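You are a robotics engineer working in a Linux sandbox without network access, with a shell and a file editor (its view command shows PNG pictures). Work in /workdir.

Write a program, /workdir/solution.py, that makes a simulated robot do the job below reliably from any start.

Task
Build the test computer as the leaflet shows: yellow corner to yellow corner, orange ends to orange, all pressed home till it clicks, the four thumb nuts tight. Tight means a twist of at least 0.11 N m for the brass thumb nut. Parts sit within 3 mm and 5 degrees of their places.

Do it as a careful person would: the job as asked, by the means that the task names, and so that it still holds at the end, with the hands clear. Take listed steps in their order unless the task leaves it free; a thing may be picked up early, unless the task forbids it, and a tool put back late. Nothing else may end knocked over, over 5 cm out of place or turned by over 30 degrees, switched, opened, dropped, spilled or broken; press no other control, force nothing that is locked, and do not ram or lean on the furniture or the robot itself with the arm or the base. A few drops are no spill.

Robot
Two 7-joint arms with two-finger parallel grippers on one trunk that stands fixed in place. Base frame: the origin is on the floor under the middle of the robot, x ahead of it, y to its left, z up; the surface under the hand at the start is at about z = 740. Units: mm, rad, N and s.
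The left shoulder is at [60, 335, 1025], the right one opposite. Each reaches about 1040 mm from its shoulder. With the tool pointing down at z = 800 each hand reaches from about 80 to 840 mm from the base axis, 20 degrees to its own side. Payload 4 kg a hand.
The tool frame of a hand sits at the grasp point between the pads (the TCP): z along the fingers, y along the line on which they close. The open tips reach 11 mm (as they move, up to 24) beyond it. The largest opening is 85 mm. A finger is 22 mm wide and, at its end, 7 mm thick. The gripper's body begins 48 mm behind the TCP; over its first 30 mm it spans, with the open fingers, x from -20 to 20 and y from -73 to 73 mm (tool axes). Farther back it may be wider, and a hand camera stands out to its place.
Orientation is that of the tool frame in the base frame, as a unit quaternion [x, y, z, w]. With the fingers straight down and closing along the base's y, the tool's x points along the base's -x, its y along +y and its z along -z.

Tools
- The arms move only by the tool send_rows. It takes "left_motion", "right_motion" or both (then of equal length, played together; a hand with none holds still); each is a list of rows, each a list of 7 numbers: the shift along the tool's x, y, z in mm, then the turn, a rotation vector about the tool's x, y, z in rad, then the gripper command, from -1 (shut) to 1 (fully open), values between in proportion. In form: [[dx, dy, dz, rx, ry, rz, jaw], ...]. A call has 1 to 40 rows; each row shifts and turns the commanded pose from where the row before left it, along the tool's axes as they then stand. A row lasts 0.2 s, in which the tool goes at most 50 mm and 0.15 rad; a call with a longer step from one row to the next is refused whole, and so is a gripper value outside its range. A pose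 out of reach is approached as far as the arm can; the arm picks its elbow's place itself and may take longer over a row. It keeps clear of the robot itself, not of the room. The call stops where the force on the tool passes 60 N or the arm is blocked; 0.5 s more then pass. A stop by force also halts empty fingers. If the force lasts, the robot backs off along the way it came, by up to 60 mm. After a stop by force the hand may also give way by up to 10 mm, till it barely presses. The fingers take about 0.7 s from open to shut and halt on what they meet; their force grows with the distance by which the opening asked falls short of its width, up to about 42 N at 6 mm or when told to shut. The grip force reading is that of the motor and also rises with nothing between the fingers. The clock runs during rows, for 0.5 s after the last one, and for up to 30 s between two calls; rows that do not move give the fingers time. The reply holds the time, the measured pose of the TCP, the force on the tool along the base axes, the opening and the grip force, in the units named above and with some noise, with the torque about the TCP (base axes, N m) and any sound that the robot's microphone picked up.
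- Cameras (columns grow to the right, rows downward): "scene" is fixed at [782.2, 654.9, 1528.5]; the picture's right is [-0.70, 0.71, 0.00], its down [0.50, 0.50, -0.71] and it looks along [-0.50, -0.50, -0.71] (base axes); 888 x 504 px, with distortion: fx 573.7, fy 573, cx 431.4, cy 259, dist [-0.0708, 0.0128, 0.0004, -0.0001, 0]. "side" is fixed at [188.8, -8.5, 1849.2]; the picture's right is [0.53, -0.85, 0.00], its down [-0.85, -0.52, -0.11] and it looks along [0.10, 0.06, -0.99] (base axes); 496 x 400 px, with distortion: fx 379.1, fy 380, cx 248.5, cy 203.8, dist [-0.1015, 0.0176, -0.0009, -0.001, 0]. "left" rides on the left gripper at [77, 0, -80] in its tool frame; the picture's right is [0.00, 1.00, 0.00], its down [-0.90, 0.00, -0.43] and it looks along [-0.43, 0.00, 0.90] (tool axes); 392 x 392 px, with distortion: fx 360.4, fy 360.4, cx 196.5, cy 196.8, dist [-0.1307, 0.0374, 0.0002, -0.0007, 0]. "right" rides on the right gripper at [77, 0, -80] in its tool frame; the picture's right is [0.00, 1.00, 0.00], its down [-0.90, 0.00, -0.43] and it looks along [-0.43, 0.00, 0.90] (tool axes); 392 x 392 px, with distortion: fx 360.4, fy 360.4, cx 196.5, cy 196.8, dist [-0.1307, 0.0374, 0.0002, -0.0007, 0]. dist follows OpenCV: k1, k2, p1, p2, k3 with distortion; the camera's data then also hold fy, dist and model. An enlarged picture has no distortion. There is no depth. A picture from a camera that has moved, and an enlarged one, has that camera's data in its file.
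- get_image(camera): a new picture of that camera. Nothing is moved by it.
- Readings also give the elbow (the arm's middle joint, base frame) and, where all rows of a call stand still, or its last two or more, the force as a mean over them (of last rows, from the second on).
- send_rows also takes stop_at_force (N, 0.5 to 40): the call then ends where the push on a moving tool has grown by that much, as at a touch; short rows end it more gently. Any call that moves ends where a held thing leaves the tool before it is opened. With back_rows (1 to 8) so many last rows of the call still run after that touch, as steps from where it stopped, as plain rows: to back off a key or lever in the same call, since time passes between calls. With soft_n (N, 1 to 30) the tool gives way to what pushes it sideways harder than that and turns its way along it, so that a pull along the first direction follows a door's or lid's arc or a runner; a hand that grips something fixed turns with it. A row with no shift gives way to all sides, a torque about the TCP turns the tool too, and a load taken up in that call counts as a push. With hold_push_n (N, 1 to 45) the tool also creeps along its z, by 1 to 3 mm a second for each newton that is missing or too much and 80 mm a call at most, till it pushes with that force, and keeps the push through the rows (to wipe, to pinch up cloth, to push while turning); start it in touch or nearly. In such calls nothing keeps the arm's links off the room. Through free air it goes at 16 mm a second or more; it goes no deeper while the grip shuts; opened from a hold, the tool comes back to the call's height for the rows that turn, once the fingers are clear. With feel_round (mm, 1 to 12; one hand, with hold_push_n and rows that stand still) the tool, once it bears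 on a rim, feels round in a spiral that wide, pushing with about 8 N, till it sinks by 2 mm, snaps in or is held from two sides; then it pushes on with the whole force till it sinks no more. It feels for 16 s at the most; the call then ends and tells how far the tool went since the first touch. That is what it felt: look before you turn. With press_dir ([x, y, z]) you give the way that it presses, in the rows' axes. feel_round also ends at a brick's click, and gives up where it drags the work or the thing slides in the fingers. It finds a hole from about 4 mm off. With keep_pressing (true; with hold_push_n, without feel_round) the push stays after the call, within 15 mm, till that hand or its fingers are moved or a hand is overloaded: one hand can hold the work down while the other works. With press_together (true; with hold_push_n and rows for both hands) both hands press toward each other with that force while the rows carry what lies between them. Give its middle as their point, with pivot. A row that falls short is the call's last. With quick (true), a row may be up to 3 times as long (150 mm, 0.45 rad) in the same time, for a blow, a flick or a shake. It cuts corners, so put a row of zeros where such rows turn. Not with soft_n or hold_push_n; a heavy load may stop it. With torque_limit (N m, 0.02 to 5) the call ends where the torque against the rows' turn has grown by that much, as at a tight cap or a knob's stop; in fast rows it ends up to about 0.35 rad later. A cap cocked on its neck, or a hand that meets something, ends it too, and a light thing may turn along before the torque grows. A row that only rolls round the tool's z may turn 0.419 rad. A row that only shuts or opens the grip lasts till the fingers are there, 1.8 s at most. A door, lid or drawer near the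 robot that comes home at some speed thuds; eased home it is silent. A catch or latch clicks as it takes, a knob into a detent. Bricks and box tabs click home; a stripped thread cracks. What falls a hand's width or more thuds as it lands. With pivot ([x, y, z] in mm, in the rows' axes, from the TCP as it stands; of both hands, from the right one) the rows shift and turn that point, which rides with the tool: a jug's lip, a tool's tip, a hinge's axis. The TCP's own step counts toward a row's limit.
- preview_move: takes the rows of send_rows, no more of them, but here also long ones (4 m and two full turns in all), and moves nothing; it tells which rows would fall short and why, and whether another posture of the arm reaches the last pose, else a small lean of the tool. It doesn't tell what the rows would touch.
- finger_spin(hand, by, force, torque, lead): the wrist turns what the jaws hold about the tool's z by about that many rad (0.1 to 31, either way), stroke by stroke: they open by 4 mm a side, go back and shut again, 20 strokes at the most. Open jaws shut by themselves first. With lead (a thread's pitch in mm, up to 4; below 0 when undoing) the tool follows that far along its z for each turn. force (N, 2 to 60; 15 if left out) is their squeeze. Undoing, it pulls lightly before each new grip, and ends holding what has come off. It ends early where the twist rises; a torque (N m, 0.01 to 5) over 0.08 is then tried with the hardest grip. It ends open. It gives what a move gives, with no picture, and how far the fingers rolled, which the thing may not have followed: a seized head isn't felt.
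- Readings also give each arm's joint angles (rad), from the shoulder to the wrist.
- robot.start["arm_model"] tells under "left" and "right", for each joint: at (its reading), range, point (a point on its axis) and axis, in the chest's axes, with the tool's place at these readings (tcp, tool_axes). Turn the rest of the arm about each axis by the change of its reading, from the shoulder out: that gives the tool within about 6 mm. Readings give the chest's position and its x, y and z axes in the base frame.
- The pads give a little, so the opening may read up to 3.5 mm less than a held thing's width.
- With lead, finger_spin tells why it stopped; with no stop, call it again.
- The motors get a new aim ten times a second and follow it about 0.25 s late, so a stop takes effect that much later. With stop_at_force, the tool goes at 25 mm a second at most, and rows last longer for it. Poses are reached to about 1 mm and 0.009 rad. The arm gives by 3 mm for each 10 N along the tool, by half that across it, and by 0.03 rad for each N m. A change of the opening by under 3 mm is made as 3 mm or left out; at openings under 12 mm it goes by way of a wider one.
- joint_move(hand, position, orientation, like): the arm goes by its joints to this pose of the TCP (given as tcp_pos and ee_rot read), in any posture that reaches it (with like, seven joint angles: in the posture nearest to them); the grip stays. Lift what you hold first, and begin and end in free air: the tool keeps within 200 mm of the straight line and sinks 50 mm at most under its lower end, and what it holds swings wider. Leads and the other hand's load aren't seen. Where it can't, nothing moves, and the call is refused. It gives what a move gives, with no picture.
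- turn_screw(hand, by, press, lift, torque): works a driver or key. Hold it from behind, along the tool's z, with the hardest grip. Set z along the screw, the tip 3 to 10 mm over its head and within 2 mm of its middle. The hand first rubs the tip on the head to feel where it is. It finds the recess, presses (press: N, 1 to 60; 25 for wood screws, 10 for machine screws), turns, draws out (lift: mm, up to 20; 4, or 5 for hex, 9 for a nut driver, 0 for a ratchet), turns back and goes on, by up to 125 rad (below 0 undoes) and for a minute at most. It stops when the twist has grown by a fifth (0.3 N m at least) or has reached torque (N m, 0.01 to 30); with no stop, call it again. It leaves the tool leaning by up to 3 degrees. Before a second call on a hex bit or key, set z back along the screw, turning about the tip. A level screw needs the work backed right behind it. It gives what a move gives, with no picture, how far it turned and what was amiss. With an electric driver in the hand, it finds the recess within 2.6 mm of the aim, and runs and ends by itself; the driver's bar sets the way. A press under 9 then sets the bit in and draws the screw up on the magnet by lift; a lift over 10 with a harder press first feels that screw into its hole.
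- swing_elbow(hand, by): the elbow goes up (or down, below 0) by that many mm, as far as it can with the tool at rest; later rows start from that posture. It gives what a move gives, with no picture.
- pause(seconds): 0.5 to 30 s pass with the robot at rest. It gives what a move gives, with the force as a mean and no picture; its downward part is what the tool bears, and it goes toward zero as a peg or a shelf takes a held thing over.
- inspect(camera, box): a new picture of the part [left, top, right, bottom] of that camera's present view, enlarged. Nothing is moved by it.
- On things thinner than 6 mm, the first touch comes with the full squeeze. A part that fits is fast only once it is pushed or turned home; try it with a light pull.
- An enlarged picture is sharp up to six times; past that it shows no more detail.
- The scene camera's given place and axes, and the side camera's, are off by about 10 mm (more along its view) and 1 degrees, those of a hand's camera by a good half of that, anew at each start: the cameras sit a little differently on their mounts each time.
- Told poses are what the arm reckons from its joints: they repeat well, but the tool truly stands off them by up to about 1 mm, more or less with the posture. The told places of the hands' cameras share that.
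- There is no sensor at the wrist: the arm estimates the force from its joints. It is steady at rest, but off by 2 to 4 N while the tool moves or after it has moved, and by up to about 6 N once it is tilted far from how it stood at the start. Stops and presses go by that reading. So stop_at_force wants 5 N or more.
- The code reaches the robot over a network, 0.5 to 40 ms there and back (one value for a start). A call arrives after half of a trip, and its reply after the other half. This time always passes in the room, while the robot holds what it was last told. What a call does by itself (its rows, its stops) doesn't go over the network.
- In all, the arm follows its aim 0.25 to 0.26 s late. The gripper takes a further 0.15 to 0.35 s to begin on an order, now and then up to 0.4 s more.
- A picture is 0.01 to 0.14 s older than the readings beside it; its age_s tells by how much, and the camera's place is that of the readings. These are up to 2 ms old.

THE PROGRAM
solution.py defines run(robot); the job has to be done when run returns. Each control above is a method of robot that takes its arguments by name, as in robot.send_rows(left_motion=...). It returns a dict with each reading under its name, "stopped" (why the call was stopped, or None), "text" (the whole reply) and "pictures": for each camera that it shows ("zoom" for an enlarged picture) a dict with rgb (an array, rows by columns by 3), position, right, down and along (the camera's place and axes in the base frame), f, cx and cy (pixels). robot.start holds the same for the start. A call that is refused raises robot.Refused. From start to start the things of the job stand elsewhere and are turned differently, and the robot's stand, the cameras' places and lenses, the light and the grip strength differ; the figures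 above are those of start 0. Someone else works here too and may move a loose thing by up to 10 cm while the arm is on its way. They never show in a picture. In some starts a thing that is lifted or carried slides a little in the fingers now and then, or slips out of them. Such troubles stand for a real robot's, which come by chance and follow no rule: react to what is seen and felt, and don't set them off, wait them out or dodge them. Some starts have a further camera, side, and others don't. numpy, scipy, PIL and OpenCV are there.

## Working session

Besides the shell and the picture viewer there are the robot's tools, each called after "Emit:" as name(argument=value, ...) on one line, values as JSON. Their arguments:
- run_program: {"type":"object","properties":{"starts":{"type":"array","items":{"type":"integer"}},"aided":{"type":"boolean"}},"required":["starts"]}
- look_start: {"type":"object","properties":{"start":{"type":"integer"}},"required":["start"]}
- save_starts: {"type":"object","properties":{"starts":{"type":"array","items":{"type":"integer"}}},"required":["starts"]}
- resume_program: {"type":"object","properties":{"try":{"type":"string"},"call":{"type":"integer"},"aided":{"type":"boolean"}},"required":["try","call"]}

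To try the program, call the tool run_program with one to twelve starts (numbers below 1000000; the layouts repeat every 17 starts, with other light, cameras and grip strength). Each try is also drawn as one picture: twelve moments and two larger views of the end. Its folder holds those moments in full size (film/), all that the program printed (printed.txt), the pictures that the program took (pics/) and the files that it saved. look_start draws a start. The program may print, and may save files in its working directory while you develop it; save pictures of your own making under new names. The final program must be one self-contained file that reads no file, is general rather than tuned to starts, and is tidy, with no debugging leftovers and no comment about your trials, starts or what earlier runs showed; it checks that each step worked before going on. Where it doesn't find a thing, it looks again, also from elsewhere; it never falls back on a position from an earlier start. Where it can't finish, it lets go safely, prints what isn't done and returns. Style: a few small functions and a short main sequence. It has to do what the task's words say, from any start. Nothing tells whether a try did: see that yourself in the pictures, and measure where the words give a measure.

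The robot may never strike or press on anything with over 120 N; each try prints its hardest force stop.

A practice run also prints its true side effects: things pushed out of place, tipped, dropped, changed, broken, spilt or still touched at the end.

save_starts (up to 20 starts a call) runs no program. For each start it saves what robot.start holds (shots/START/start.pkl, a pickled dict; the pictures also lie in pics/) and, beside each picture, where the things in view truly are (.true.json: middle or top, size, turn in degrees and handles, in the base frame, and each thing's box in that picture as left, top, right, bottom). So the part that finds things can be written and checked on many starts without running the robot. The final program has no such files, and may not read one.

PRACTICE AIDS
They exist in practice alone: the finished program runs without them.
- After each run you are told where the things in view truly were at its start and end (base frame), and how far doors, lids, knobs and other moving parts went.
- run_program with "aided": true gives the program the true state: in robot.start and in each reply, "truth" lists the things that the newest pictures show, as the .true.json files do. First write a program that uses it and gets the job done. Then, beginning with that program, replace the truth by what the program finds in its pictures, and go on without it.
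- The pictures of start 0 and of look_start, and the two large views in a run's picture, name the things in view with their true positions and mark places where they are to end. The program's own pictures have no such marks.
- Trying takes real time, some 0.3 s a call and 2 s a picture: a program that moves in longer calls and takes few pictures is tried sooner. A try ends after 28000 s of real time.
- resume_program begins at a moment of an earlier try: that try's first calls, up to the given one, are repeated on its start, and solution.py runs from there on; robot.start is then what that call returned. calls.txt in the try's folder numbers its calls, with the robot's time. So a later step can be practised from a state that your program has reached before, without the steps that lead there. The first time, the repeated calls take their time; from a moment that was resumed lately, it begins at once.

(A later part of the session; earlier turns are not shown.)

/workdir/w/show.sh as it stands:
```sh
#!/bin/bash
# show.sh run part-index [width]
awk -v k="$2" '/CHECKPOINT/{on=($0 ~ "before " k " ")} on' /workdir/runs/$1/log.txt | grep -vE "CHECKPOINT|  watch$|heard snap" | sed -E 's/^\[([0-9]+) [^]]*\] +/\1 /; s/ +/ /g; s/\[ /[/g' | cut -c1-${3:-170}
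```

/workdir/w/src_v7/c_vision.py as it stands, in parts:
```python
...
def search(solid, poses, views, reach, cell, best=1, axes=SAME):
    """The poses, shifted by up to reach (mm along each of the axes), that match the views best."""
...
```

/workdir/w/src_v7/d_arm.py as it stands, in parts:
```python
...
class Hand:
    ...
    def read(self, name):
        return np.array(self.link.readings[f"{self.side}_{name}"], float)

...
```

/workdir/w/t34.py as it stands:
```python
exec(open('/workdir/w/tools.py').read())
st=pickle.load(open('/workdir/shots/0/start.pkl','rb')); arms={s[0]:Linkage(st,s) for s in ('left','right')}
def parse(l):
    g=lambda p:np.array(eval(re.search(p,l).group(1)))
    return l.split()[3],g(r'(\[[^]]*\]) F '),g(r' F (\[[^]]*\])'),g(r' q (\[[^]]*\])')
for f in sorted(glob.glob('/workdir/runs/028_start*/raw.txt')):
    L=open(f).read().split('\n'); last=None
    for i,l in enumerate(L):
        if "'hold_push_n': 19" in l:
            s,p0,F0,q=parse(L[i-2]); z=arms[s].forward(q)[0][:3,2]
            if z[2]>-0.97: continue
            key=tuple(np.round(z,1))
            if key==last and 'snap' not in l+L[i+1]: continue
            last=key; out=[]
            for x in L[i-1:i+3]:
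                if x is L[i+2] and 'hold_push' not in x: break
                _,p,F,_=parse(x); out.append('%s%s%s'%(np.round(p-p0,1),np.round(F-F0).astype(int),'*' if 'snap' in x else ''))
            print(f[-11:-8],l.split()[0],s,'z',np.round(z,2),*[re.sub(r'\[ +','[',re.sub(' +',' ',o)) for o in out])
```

```bash
cd /workdir; sed -i 's/if z\[2\]>-0.97: continue/if z[2]<-0.9: continue/' w/t34.py; python3 w/t34.py | cut -c1-210 | head -40
```

```text
102 [800 l z [-0.14 -0.75 -0.65] [0.3 -0.2 -0.7][0 0 1] [0.7 0. -1.5][-2 2 19] [0.8 -0.2 -1.4][-2 1 7]
102 [807 l z [-0.15 -0.75 -0.64] [0.3 -0.3 -1.2][0 1 1] [0.1 -0.9 -2.2][-2 2 21] [0.5 -1.4 -3. ][-3 1 29] [0.4 -1.9 -2.8][-1 -2 6]
102 [815 l z [-0.14 -0.75 -0.65] [0.5 -0.1 -2. ][0 -2 0] [-0.5 -0.2 -8.5][0 0 11]* [-0.5 -0.2 -8.4][1 0 7]
103 [872 r z [ 0.56  0.35 -0.75] [0.3 0.7 -3.4][1 -2 2] [0.3 0.7 -3.9][-4 -5 18] [0.4 0.9 -3.7][1 -1 6]
103 [879 r z [ 0.56  0.35 -0.75] [-0.1 0.5 -2.8][-1 0 0] [-0.1 1.1 -9.4][-3 0 10]* [0. 1.2 -9.3][-2 1 4]
104 [827 l z [-0.04 -0.77 -0.64] [0.2 -0.3 -3.7][2 1 3] [0.2 -0.4 -9.8][2 0 12]* [0.2 -0.5 -9.7][2 1 7]
104 [994 r z [ 0.    0.76 -0.66] [0.5 0.7 -6.8][0 4 1] [0.4 -0.2 -8.6][-3 0 18] [0.6 0.1 -10.3][-2 1 30]* [0.6 0.1 -10.3][-1 6 3]
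106 [605 r z [-0.5  -0.   -0.87] [-0.2 0.8 -5.1][1 -2 2] [0.1 0.8 -7. ][0 -3 15]* [0.1 0.8 -7. ][3 0 3]
106 [658 l z [ 0.   -0.66 -0.75] [0.1 -0.3 -2.6][2 0 2] [0.5 2.2 -8.4][-2 5 12] [0.6 2. -9.7][-4 9 28] [0.6 1.6 -9.3][-1 2 4]
106 [776 l z [-0.06 -0.66 -0.75] [-0.3 -1. -3.8][0 -2 1] [-0.2 -0.9 -9.1][0 0 12]* [-0.2 -1. -9. ][1 -1 4]
108 [614 l z [ 0.01 -0.77 -0.64] [-0.2 0.2 -2.5][1 -1 2] [-0.3 0.3 -3.1][0 3 19] [-0.2 0. -2.8][0 -2 3]
108 [635 l z [ 0.01 -0.77 -0.64] [1.4 0. -3.2][0 -1 2] [1.4 -0.4 -8.1][1 2 12]* [1.5 -0.4 -8.1][1 0 5]
108 [734 r z [-0.11  0.5  -0.86] [-0.6 0.1 -3.9][-1 0 0] [-0.1 0.7 -10. ][-2 -2 9]* [-0.2 0.7 -10. ][-1 1 3]
111 [611 l z [ 0.01 -0.47 -0.88] [0.2 -1.1 -3.8][0 0 1] [1.5 -0.7 -4.4][-3 4 15] [1.5 -0.9 -4.4][-1 2 8]
112 [589 l z [ 0.01 -0.67 -0.74] [-0.5 0.1 -3.5][2 -1 2] [-0.9 0.2 -4.4][-1 2 16] [-0.8 2.5 -9.3][-2 7 19] [-0.7 2.1 -9. ][0 4 2]
112 [704 l z [ 0.27  0.42 -0.87] [0.4 -0.9 -3.4][1 0 2] [0.4 -1. -9.4][2 0 11]* [0.5 -0.9 -9.3][2 -1 6]
114 [595 r z [-0.   -0.51 -0.86] [0. -0.1 -3.2][0 2 2] [0. -0.4 -8.3][-3 1 11]* [0. -0.5 -8.2][-1 0 3]
114 [686 l z [ 0.36 -0.35 -0.86] [-0.4 -0.4 -1.9][0 -1 1] [0.2 -0.9 -2.4][-4 2 14] [0.2 -1. -2.5][-1 -1 6]
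118 [837 l z [-0.25 -0.72 -0.65] [0.5 0.4 -2.9][1 0 0] [0.5 0.4 -3.3][-3 4 20] [0.4 0.1 -3.1][-2 1 6]
118 [919 l z [-0.51 -0.64 -0.57] [0.8 -0.1 -3. ][1 1 1] [1.1 0.1 -8.7][-3 1 10]* [1.1 0. -8.7][0 -2 4]
```

```bash
cd /workdir; for s in 106 112 108 114; do echo == $s; w/show.sh 028_start$s 7 220 | grep -E "plan|insert|check_hold|side check|aim|release|feel|placed" | tail -7; done; echo == 111; w/show.sh 028_start111 7 220 | grep -E "plan|insert|check_hold|side check|aim|release|feel|placed" | head -14
```

```text
== 106
653 refit check_hold WIRELESS moved [0.4 -0.1 0. ] [-0.1 -1. 0.2] score 0.44
654 refit aim BOARD moved [-0.4 -0.1 0. ] [-0. -0. -0.1] score 0.55
660 insert True feel:[0.1 -0.5 6. ] 19:[0.5 2. 0.2] F13 30:[0.6 1.8 -1.1] F28 5:[0.6 1.4 -0.7] F5
660 release wireless module [40.2 -61.3 -0.1] tilt 0 F [-0.2 2.7 4.6] w 8.7
663 placed, clicks 0
670 feel press 30 True short by [0.9 -0.7 20.6] F [0. 0.6 3.5]
673 feel press 40 True short by [2.2 -3.9 20.3] F [-2. 0. 5.3]
== 112
569 plan wireless module [-7.5 273.3 -12.7] tilt 90 ready slant 50 left cost 13.9 w 8 open 22/22 slant at goal 40
582 refit check_hold WIRELESS moved [0.1 -0. 0. ] [0. -1.7 0.2] score 0.47
583 refit aim BOARD moved [-0.1 -0. -0. ] [0. -0. 0.] score 0.51
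591 insert True feel:[0.2 -0. 4.4] 19:[-0.2 0.1 3.5] F19 30:[-0.1 2.4 -1.4] F22 5:[-0. 2. -1.1] F6
591 release wireless module [40.2 -59.5 -0.8] tilt 0 F [-0.8 3.1 5.5] w 8.8
594 placed, clicks 0
602 feel press 30 False short by [3.3 -3.6 14.8] F [0.6 -11.1 27.1]
== 108
609 refit aim BOARD moved [-0.1 0. 0. ] [-0. -0. -0.2] score 0.57
616 insert False feel:[0. 0. 6.] 19:[-0.1 0.1 5.4] F19 5:[0. -0.2 5.7] F4
624 insert False feel:[0.6 0.5 7.1] 19:[1.1 -0.3 6.2] F19 30:[1. -0.3 5.8] F30 5:[1. -0.9 6.4] F5
631 insert False feel:[-0.2 0.1 6. ] 19:[-0.2 0.3 5.4] F19 5:[-0.1 0. 5.6] F5
636 insert True feel:[1.4 -0.1 5.4] 19:[1.4 -0.5 0.5] F12* 5:[1.5 -0.5 0.5] F5
636 release wireless module [40.2 -62.7 0.7] tilt 0 F [0.1 0.1 5.3] w 9.2
639 placed, clicks 1
== 114
560 release wireless module [100. 276.4 -10.1] tilt 90 F [0.7 -1.1 1.5] w 33.5
576 plan wireless module [100.1 276.5 -12.6] tilt 90 ready slant 60 right cost 10.9 w 8 open 22/22 slant at goal 30
589 refit check_hold WIRELESS moved [0.3 -0.1 -0. ] [-0.3 0.8 -0.1] score 0.62
590 refit aim BOARD moved [0.1 -0.1 0.2] [0. -0.1 -0.1] score 0.62
596 insert True feel:[-0.1 0.1 5.2] 19:[-0.1 -0.2 0.1] F12* 5:[-0.1 -0.3 0.2] F4
596 release wireless module [40. -62.9 1.1] tilt 0 F [-0.4 -1.6 3.8] w 8.8
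599 placed, clicks 1
== 111
564 plan wireless module [-151.6 -249.5 -17.8] tilt 112 ready slant 22 right cost 7.5 w 30 open 44/42 slant at goal 65 left cost 12.9 w 8 open 22/22 slant at goal 30
577 refit check_hold WIRELESS moved [0.2 0.1 0. ] [0.4 -2. -0.4] score 0.49
586 side check 3 views 0.56 [-1. 0.1 1.9] [1.2 -2.5 -0.9]
596 release wireless module [39.5 224. 99.4] tilt 92 F [-1.6 0.8 -0.4] w 30.1
604 refit check_hold WIRELESS moved [0.6 0. -0. ] [-0.5 1.9 0.1] score 0.5
605 refit aim BOARD moved [-0.4 -0.6 -0. ] [0. 0. 0.1] score 0.6
613 insert False feel:[0. -0.6 5.4] 19:[1.3 -0.2 4.8] F13 5:[1.3 -0.4 4.8] F7
620 insert False feel:[0. -0.1 4.8] 19:[1. -0.5 4.6] F13 5:[1.1 -0.6 4.6] F6
628 insert False feel:[0.3 0.1 4.5] 19:[1.2 0.2 4.4] F13 30:[3. 0. 2.9] F24 5:[1.4 -0.6 2.5] F10
635 insert True feel:[0.8 -0.5 2.5] 19:[1.8 -0.4 1.9] F14 30:[3.1 -0.3 1.2] F25 5:[2.2 -0.9 1.5] F9
635 release wireless module [39.8 -63.3 1.5] tilt 0 F [-2.9 5.9 9.3] w 9.3
638 placed, clicks 0
646 feel press 30 False short by [-0.7 0.8 0.3] F [0.6 1.6 -0.7]
650 feel press 40 False short by [-0.6 0.9 -0.8] F [-1. 1.5 -1.9]
```

```bash
cd /workdir; cat > w/t35.py <<'E'
import re,glob,sys,numpy as np,collections
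SP=1.6*np.array([(0,0),(1,0),(0,-1),(-1,0),(0,1),(1,-1),(-1,-1),(-1,1),(1,1)])
R=collections.defaultdict(list)
for f in sorted(glob.glob('/workdir/runs/%s_start*/log.txt'%sys.argv[1])):
    n=0;side='';
    for l in open(f):
        if 'CHECKPOINT' in l: part=' '.join(l.split('before ')[1].split(' call')[0].split()[:2])
        if 'refit aim' in l or 'check_hold' in l: n=0
        if '  plan' in l: m=re.findall(r'(left|right) cost \S+ w (\d+) open \S+ slant at goal (\d+)',l)[-1]; side=m[0][0]+m[2]
        if ' insert ' in l:
            if 'insert True' in l:
                v=np.array([float(x) for x in re.findall(r'\[([^]]*)\]',l)[-1].split()])
                R[part].append('%s#%d(%.1f,%.1f)%s'%(side,n,*(SP[n%9]+v[:2]),'' if '*' in l else '!'))
            n+=1
for k,v in R.items(): print(k,*v)
E
python3 w/t35.py 028
```

```text
0 mainboard l0#0(0.4,0.2)! l0#0(0.2,0.0)! l0#0(0.7,-0.5)! r0#0(0.3,-0.3)! r0#0(0.0,-0.4)! r0#0(0.2,-0.4)! l0#0(0.3,-0.1)! r0#0(-0.1,-0.2)! r0#0(0.2,0.0)!
1 thumb r0#0(0.4,-0.2)! l10#0(-0.1,-0.7)! l10#0(0.0,-0.3)! r0#0(0.1,-0.4)! l40#0(-0.2,-0.3)! r0#0(-0.1,-0.3)! r0#0(0.0,-0.1)! r0#0(0.2,-0.5)! r0#0(-0.1,0.0)!
2 thumb l10#0(0.1,-0.3)! l50#0(0.0,-0.2)! l10#0(-1.2,-1.4)! l10#0(0.0,-0.1)! r0#0(0.5,0.1)! r0#0(-0.1,0.6)! l10#0(-0.3,-0.5)! r0#0(-0.5,-0.1)! l0#0(-0.1,-0.4)!
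3 thumb l10#0(0.1,-0.2)! r40#0(-0.2,0.0)! l10#0(0.0,-0.5)! l10#0(-0.4,0.2)! l10#0(-0.1,0.9)! r0#0(0.3,-0.6)! l10#0(-0.7,0.2)! r0#0(-0.4,-0.1)! r40#0(0.5,-0.3)!
4 processor l0#0(0.1,0.0)! r0#0(-0.4,-0.3)! r0#0(0.0,0.3)! r0#0(0.1,-0.1)! r0#0(-0.2,0.0)! r0#0(0.1,0.2)! r0#0(0.3,0.1)! r0#0(0.1,-0.2)! r0#0(-0.1,0.1)!
5 socket r0#0(0.5,0.6)! r0#0(0.0,0.5) r0#0(0.8,0.4)! r0#0(0.0,0.7)! r0#0(-0.3,0.5) r0#0(0.1,-0.6) r0#0(0.2,0.2) r0#0(0.1,0.9)!
6 chipset r10#2(-0.4,0.2) r0#0(0.1,-0.3) r0#0(0.1,0.1) r30#0(0.9,-0.1) r10#0(-0.6,0.0) r0#0(0.2,0.0) r10#0(0.3,-0.3) r10#0(-0.3,0.4) l0#0(-0.2,0.3)
7 wireless l0#0(0.3,-0.7) r0#2(0.0,-0.6) r0#2(0.0,-0.1) l40#0(0.6,1.4)! l50#3(-0.1,-0.5) l30#3(0.6,-0.9)! l40#0(0.0,2.0)! r30#0(-0.1,-0.3) l20#1(4.6,-0.6)
8 security r0#0(-0.1,0.2) r10#2(0.2,-0.6) r10#2(0.0,-0.1) r20#2(-0.2,-0.5) r20#0(-0.3,0.3) r10#1(0.0,0.0) r0#0(-0.1,-0.2) r10#0(0.3,1.0)
9 beeper l50#2(0.3,-1.7) r40#1(1.8,0.8) l50#0(0.2,-0.3) l40#0(0.3,-0.4) r30#0(0.1,0.6) l30#0(0.5,0.0) l30#1(4.6,-3.5)! r0#0(0.2,0.5) l50#0(0.2,-0.2)
10 boot r10#0(-0.1,0.4) r20#0(0.1,0.1) r20#0(0.5,0.5) r10#0(0.1,0.5) r10#0(-0.1,0.4) r10#0(0.0,0.4) r0#0(0.0,0.0) r10#2(0.1,-0.8)
11 memory l0#3(-0.5,-0.3)! r0#0(0.8,0.8) r0#0(0.7,0.3) r0#0(0.8,0.5) r0#0(0.4,0.5) r0#0(0.4,0.2) r0#2(0.7,-0.8) r0#0(0.6,0.4)
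12 memory r0#0(0.9,1.6) r0#0(0.7,1.8) r0#4(0.6,2.4) r0#0(0.3,0.9) r0#0(0.4,1.1) r0#0(0.2,1.3) r0#0(0.5,0.8) r0#0(0.4,1.3)
13 tower l0#0(-0.5,-0.7) r20#0(0.0,-0.1) r50#0(0.5,0.3) r0#0(0.3,0.4) r0#0(-0.1,0.1) r0#0(0.5,0.3) r0#0(0.1,0.0) r0#0(0.3,0.3)
14 cooler r0#0(0.8,0.4) r0#0(1.0,0.6) r0#0(0.5,-0.4) r0#0(0.0,0.1) r0#0(-1.0,0.2) r0#0(-0.5,0.1) r0#0(-0.1,0.1) r0#0(0.3,-0.4)
15 video r0#0(0.9,0.9) l0#0(1.2,-0.5) r0#0(0.9,0.2) l0#0(0.1,-0.4) r0#0(0.5,1.0) r0#5(1.3,-1.0) r0#0(0.8,-0.7) r0#0(0.7,0.8)
16 thumb l0#0(0.6,0.1)! r0#0(0.0,0.7)! l10#0(0.1,0.5)! l20#0(-0.3,0.6)! l10#7(-1.7,-0.2)! l20#0(-0.2,-0.5)! r0#0(0.1,-0.3)! l10#0(0.0,-0.2)!
```

```bash
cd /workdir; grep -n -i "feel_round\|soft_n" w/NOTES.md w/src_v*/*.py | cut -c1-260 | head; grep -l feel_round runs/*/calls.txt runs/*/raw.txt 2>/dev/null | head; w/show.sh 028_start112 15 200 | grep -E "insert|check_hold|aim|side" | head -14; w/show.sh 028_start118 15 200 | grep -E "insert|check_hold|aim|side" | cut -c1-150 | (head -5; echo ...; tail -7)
```

```text
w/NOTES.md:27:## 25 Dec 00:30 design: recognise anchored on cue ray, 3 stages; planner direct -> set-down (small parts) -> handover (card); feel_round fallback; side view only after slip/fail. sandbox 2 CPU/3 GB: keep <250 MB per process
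w/src_v3/h_skills.py:135:        hand.send([np.zeros(6)] * 2, hold_push_n=PUSH, feel_round=2.5, press_dir=list(-hand.tool()[2, :3]))
w/src_v4/h_skills.py:135:        hand.send([np.zeros(6)] * 2, hold_push_n=PUSH, feel_round=2.5, press_dir=list(-hand.tool()[2, :3]))
w/src_v5/h_skills.py:138:        hand.send([np.zeros(6)] * 2, hold_push_n=PUSH, feel_round=2.5, press_dir=list(-hand.tool()[2, :3]))
w/src_v6/h_skills.py:147:        hand.send([np.zeros(6)] * 2, hold_push_n=PUSH, feel_round=2.5, press_dir=list(-hand.tool()[2, :3]))
runs/025_start27/raw.txt
runs/026_start28/raw.txt
runs/026_start29/raw.txt
runs/026_start31/raw.txt
runs/026_start32/raw.txt
runs/026_start35/raw.txt
runs/026_start38/raw.txt
runs/026_start67/raw.txt
900 refit check_hold CARD moved [0.1 -0.1 -0. ] [0.1 0.2 0.3] score 0.5
901 refit aim BOARD moved [-0.5 0.5 0. ] [-0. -0. -0.] score 0.58
910 insert False feel:[0.3 0.1 7.7] 19:[1.2 -1.2 5.7] F14 30:[1.3 -1.2 5.4] F29 5:[1.2 -1.1 5.5] F4
918 insert False feel:[-0.1 -0. 6.3] 19:[0.2 -0.9 5.2] F17 30:[0.2 -0.8 5.1] F29 5:[0.1 -0.8 5.2] F3
926 insert False feel:[0.6 0.2 7.1] 19:[0.8 0.2 5.7] F16 30:[1.1 0.2 5.4] F27 5:[1. 0.2 5.4] F4
934 insert False feel:[-1.1 0.9 10. ] 19:[1.5 1.7 6.5] F12 30:[1.9 2.7 3.2] F23 5:[1.8 2.7 3.2] F4
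942 insert False feel:[0.3 0.4 4. ] 19:[1.1 -0. 3.1] F17 30:[1.2 -0. 3. ] F28 5:[1.1 -0. 3.1] F4
950 insert False feel:[0.3 -0.5 3.8] 19:[1. -0.2 3.4] F18 30:[1.2 -0.1 3.2] F28 5:[1.1 -0.1 3.2] F3
958 insert False feel:[2. -0. 4.1] 19:[2.4 -0.1 4. ] F4 30:[3. -0.5 3.5] F16 5:[2.4 -0.2 3.8] F-9
966 insert False feel:[1.4 1.1 4.7] 19:[2. 1.1 4.6] F4 30:[2.7 0.7 4. ] F15 5:[2.2 0.8 4. ] F-8
974 insert False feel:[1.4 -0.7 12.3] 19:[0.8 -0.8 7.9] F1 30:[1.3 -1.3 5.4] F14 5:[0.8 -1.1 5.6] F-12
978 refit check_hold CARD moved [0.4 -0. -0. ] [-0. 0.7 0.4] score 0.38
983 survey check_hold got 1 of 2
983 side check 2 views 0.56 [0.3 -0. -2.2] [-0.1 4.7 -0.1]
1114 refit check_hold CARD moved [0.4 0.1 -0. ] [0.6 -0.7 -0.3] score 0.64
1115 refit aim BOARD moved [0.3 0.4 0. ] [-0. -0. -0.] score 0.59
1123 insert False feel:[-0.1 0.1 11.9] 19:[0.1 -0. 11.9] F16 5:[-0.2 0.1 11.9] F3
1130 insert False feel:[-0.6 0.2 11.9] 19:[-0.2 0.2 11.6] F18 5:[-0.4 0.3 11.6] F3
1137 insert False feel:[0.5 1.3 11.9] 19:[1.1 0.8 11.5] F17 5:[0.8 1.1 11.6] F4
...
```

```bash
cd /workdir; w/show.sh 028_start118 15 190 | grep -vE "narrow|survey" | sed -n 1,40p;  w/show.sh 028_start112 15 190 | grep -vE "narrow|survey|insert False" | sed -n 1,30p
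```

```text
1101 plan video card [149.1 -274.4 -27.4] tilt 1 ready slant 1 right cost 3.0 w 17 open 31/31 slant at goal 0
1104 refit grasp CARD moved [-0.6 -0.6 -0. ] [0.3 -0.2 0.2] score 0.63
1109 grasped video card width 17.5 of 17.1
1114 refit check_hold CARD moved [0.4 0.1 -0. ] [0.6 -0.7 -0.3] score 0.64
1115 refit aim BOARD moved [0.3 0.4 0. ] [-0. -0. -0.] score 0.59
1123 insert False feel:[-0.1 0.1 11.9] 19:[0.1 -0. 11.9] F16 5:[-0.2 0.1 11.9] F3
1130 insert False feel:[-0.6 0.2 11.9] 19:[-0.2 0.2 11.6] F18 5:[-0.4 0.3 11.6] F3
1137 insert False feel:[0.5 1.3 11.9] 19:[1.1 0.8 11.5] F17 5:[0.8 1.1 11.6] F4
1144 insert False feel:[1.7 -0.3 11.8] 19:[2.3 -0.8 11.6] F16 5:[1.9 -0.6 11.7] F5
1151 insert False feel:[0.8 -1.4 11.7] 19:[1.4 -1.5 11.6] F17 5:[1. -1.3 11.7] F2
1158 insert False feel:[-0.5 1.3 11.9] 19:[-0.2 1.1 11.8] F18 5:[-0.4 1.2 11.9] F2
1165 insert False feel:[1.6 1. 12.2] 19:[2.2 0.6 11.7] F16 5:[1.9 0.8 11.8] F4
1172 insert False feel:[1.7 -1.5 12. ] 19:[2.6 -1.5 11.7] F18 5:[2.3 -1.4 11.8] F3
1179 insert False feel:[-0.4 -1.4 11.7] 19:[-0. -1.5 11.6] F17 5:[-0.3 -1.3 11.6] F3
1183 refit check_hold CARD moved [0.1 0. 0. ] [-0.1 -1.4 -0.3] score 0.62
1188 side check 2 views 0.59 [-0.1 -0.1 2. ] [-0.4 -1.2 -0.3]
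1192 refit check_hold CARD moved [0.1 0. 0. ] [0.2 0.6 0.2] score 0.67
1193 refit aim BOARD moved [0.4 0.3 0. ] [-0. -0. 0.] score 0.57
1201 insert True feel:[-0.1 0.1 11.2] 19:[0.6 -0.6 9.8] F16 30:[0.8 0.8 5.6] F23* 5:[0.7 0.8 5.6] F2
1201 release video card [73.6 -13. 7.5] tilt 0 F [5.8 3.8 2.5] w 17.5
1204 placed, clicks 1
886 plan video card [149.3 -273.8 -26.9] tilt 1 ready slant 1 right cost 3.1 w 17 open 31/31 slant at goal 0
890 refit grasp CARD moved [-1.3 0.2 0. ] [-1. 0.5 -0.1] score 0.67
895 grasped video card width 17.6 of 17.1
900 refit check_hold CARD moved [0.1 -0.1 -0. ] [0.1 0.2 0.3] score 0.5
901 refit aim BOARD moved [-0.5 0.5 0. ] [-0. -0. -0.] score 0.58
978 refit check_hold CARD moved [0.4 -0. -0. ] [-0. 0.7 0.4] score 0.38
983 TROUBLE travel the other arm is in the way
983 side check 2 views 0.56 [0.3 -0. -2.2] [-0.1 4.7 -0.1]
987 refit check_hold CARD moved [0.7 -0. -0. ] [0.5 0.6 0.1] score 0.51
988 refit aim BOARD moved [1. -1.7 -0. ] [-0. 0. -0.] score 0.54
1032 insert True feel:[-0.3 0.3 7. ] 19:[-0.2 0.6 6.2] F16 30:[-0.3 0.6 -0.6] F23* 5:[-0.3 0.6 -0.6] F3
1032 release video card [74.3 -15.8 2. ] tilt 1 F [1.4 -0.2 2.7] w 18.1
1035 placed, clicks 1
```

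```bash
cd /workdir; cat > w/t36.py <<'E'
import re,glob,sys,numpy as np,collections
R=collections.defaultdict(list)
F=lambda l:np.array(eval(re.search(r' F (\[[^]]*\])',l).group(1)))
W=lambda l:float(re.search(r' w (\S+)',l).group(1))
for d in sorted(glob.glob('/workdir/runs/%s_start*'%sys.argv[1])):
    names={int(l[1:].split()[0]):l.split('grasped ')[1].split(' width')[0] for l in open(d+'/log.txt') if 'grasped' in l}
    L=open(d+'/raw.txt').read().split('\n')
    for i,l in enumerate(L):
        if "'stop_at_force': 25" in l:
            n=int(L[i-1][1:].split()[0])
            R[names.get(n,'?')].append('%.0f/%.0f/%.0f'%(F(L[i-1])[2]-F(L[i-3])[2],F(l)[2]-F(L[i-3])[2],F(L[i+1])[2]-F(L[i-3])[2])+('w%.1f'%(W(L[i+1])-W(L[i-1])) if abs(W(L[i+1])-W(L[i-1]))>0.9 else ''))
for k,v in R.items(): print(k,*v[:24])
E
python3 w/t36.py 028
```

```text
mainboard 4/-7/-4 2/-4/-3 -1/-5/-5 2/-4/-3 -0/-7/-4 -1/-5/-4 0/-6/-4 0/-5/-5 2/-3/-4 0/-5/-6 2/-5/-4
thumb nut 1/-0/1 1/-2/-1 1/-2/-1 1/-2/-0 -1/-3/-2 1/-0/-1 0/-0/-1 -0/-0/-0 4/-1/1 0/-1/-1 0/-1/0 -1/-3/-2 1/-2/-1 -1/-0/-2 -0/-3/-3 3/-0/-2 -1/-2/-3 -1/-1/1 1/-2/-1 4/-0/1 0/-1/-0 1/0/0 -1/-1/0 2/-1/1
processor 1/-2/-2 -0/-0/-4 4/-1/1 1/-2/-2 -0/-2/-2 0/-1/-1 1/-2/-0 -1/-2/-0 -1/-3/-3
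socket frame 2/-0/-1 0/-1/0 1/-2/-1 0/-2/-2 3/1/1 0/1/0 -1/-3/-3 1/-1/-1 2/-1/-1
chipset heat sink 1/0/-2 0/0/-0 1/-2/-2 1/-0/-1 1/1/0 1/1/-2 0/-3/-3 -0/-2/-1 -0/-2/-2 0/-2/-2
wireless module -0/-3/-1 2/1/0 2/-1/-1 3/-1/-4 -1/1/-1 -1/-2/-2 0/-1/-0 -0/-15/-16w-5.3 0/-0/-2 -0/-0/-2 0/-2/-0 -1/-1/-1 1/-0/1
security module 1/-0/-1 -1/-1/-1 -2/-1/-0 0/-3/-1 -0/0/0 1/-1/-2 -1/-1/-2 -0/-1/1
beeper module 2/-1/-2 2/0/-0 -0/-1/-1 3/-1/1 1/-2/-3 -1/-2/-2 7/1/2 -1/-1/-1 2/1/-1 -2/-1/1 0/-2/-1 2/-2/-2 0/-1/0 3/0/1 2/-0/0 2/-2/-2
boot stick 0/-1/-1 -0/-3/-2 0/-5/-1 0/-1/0 2/-2/-2 -1/-6/-4 -1/-2/-0 0/-2/0
memory module 0/-2/-3 3/-0/-1 0/-0/-1 1/-0/-1 2/-1/-2 1/-3/-2 3/0/-1 1/-2/-2 -0/-1/-1 0/-1/-2 2/0/1 -0/-3/-2 -0/-2/-1 -1/-1/0 0/-2/-1 0/-1/0
tower cooler 3/-3/-2 -1/-5/-5 1/-5/-4 1/-5/-5 0/-4/-6 4/-2/-2 2/-4/-3 1/-4/-5
cooler fan -0/-1/-2 0/-2/-0 1/-1/-1 1/-3/-1 -0/-2/-1 1/-1/-0 4/-2/-1 -1/-3/-2 -0/-2/-0
video card 0/-2/-2 1/-1/-1 0/-3/-4 0/-3/-3 2/-2/-2 1/-3/-1 -2/-2/-2 -1/-3/-3
```

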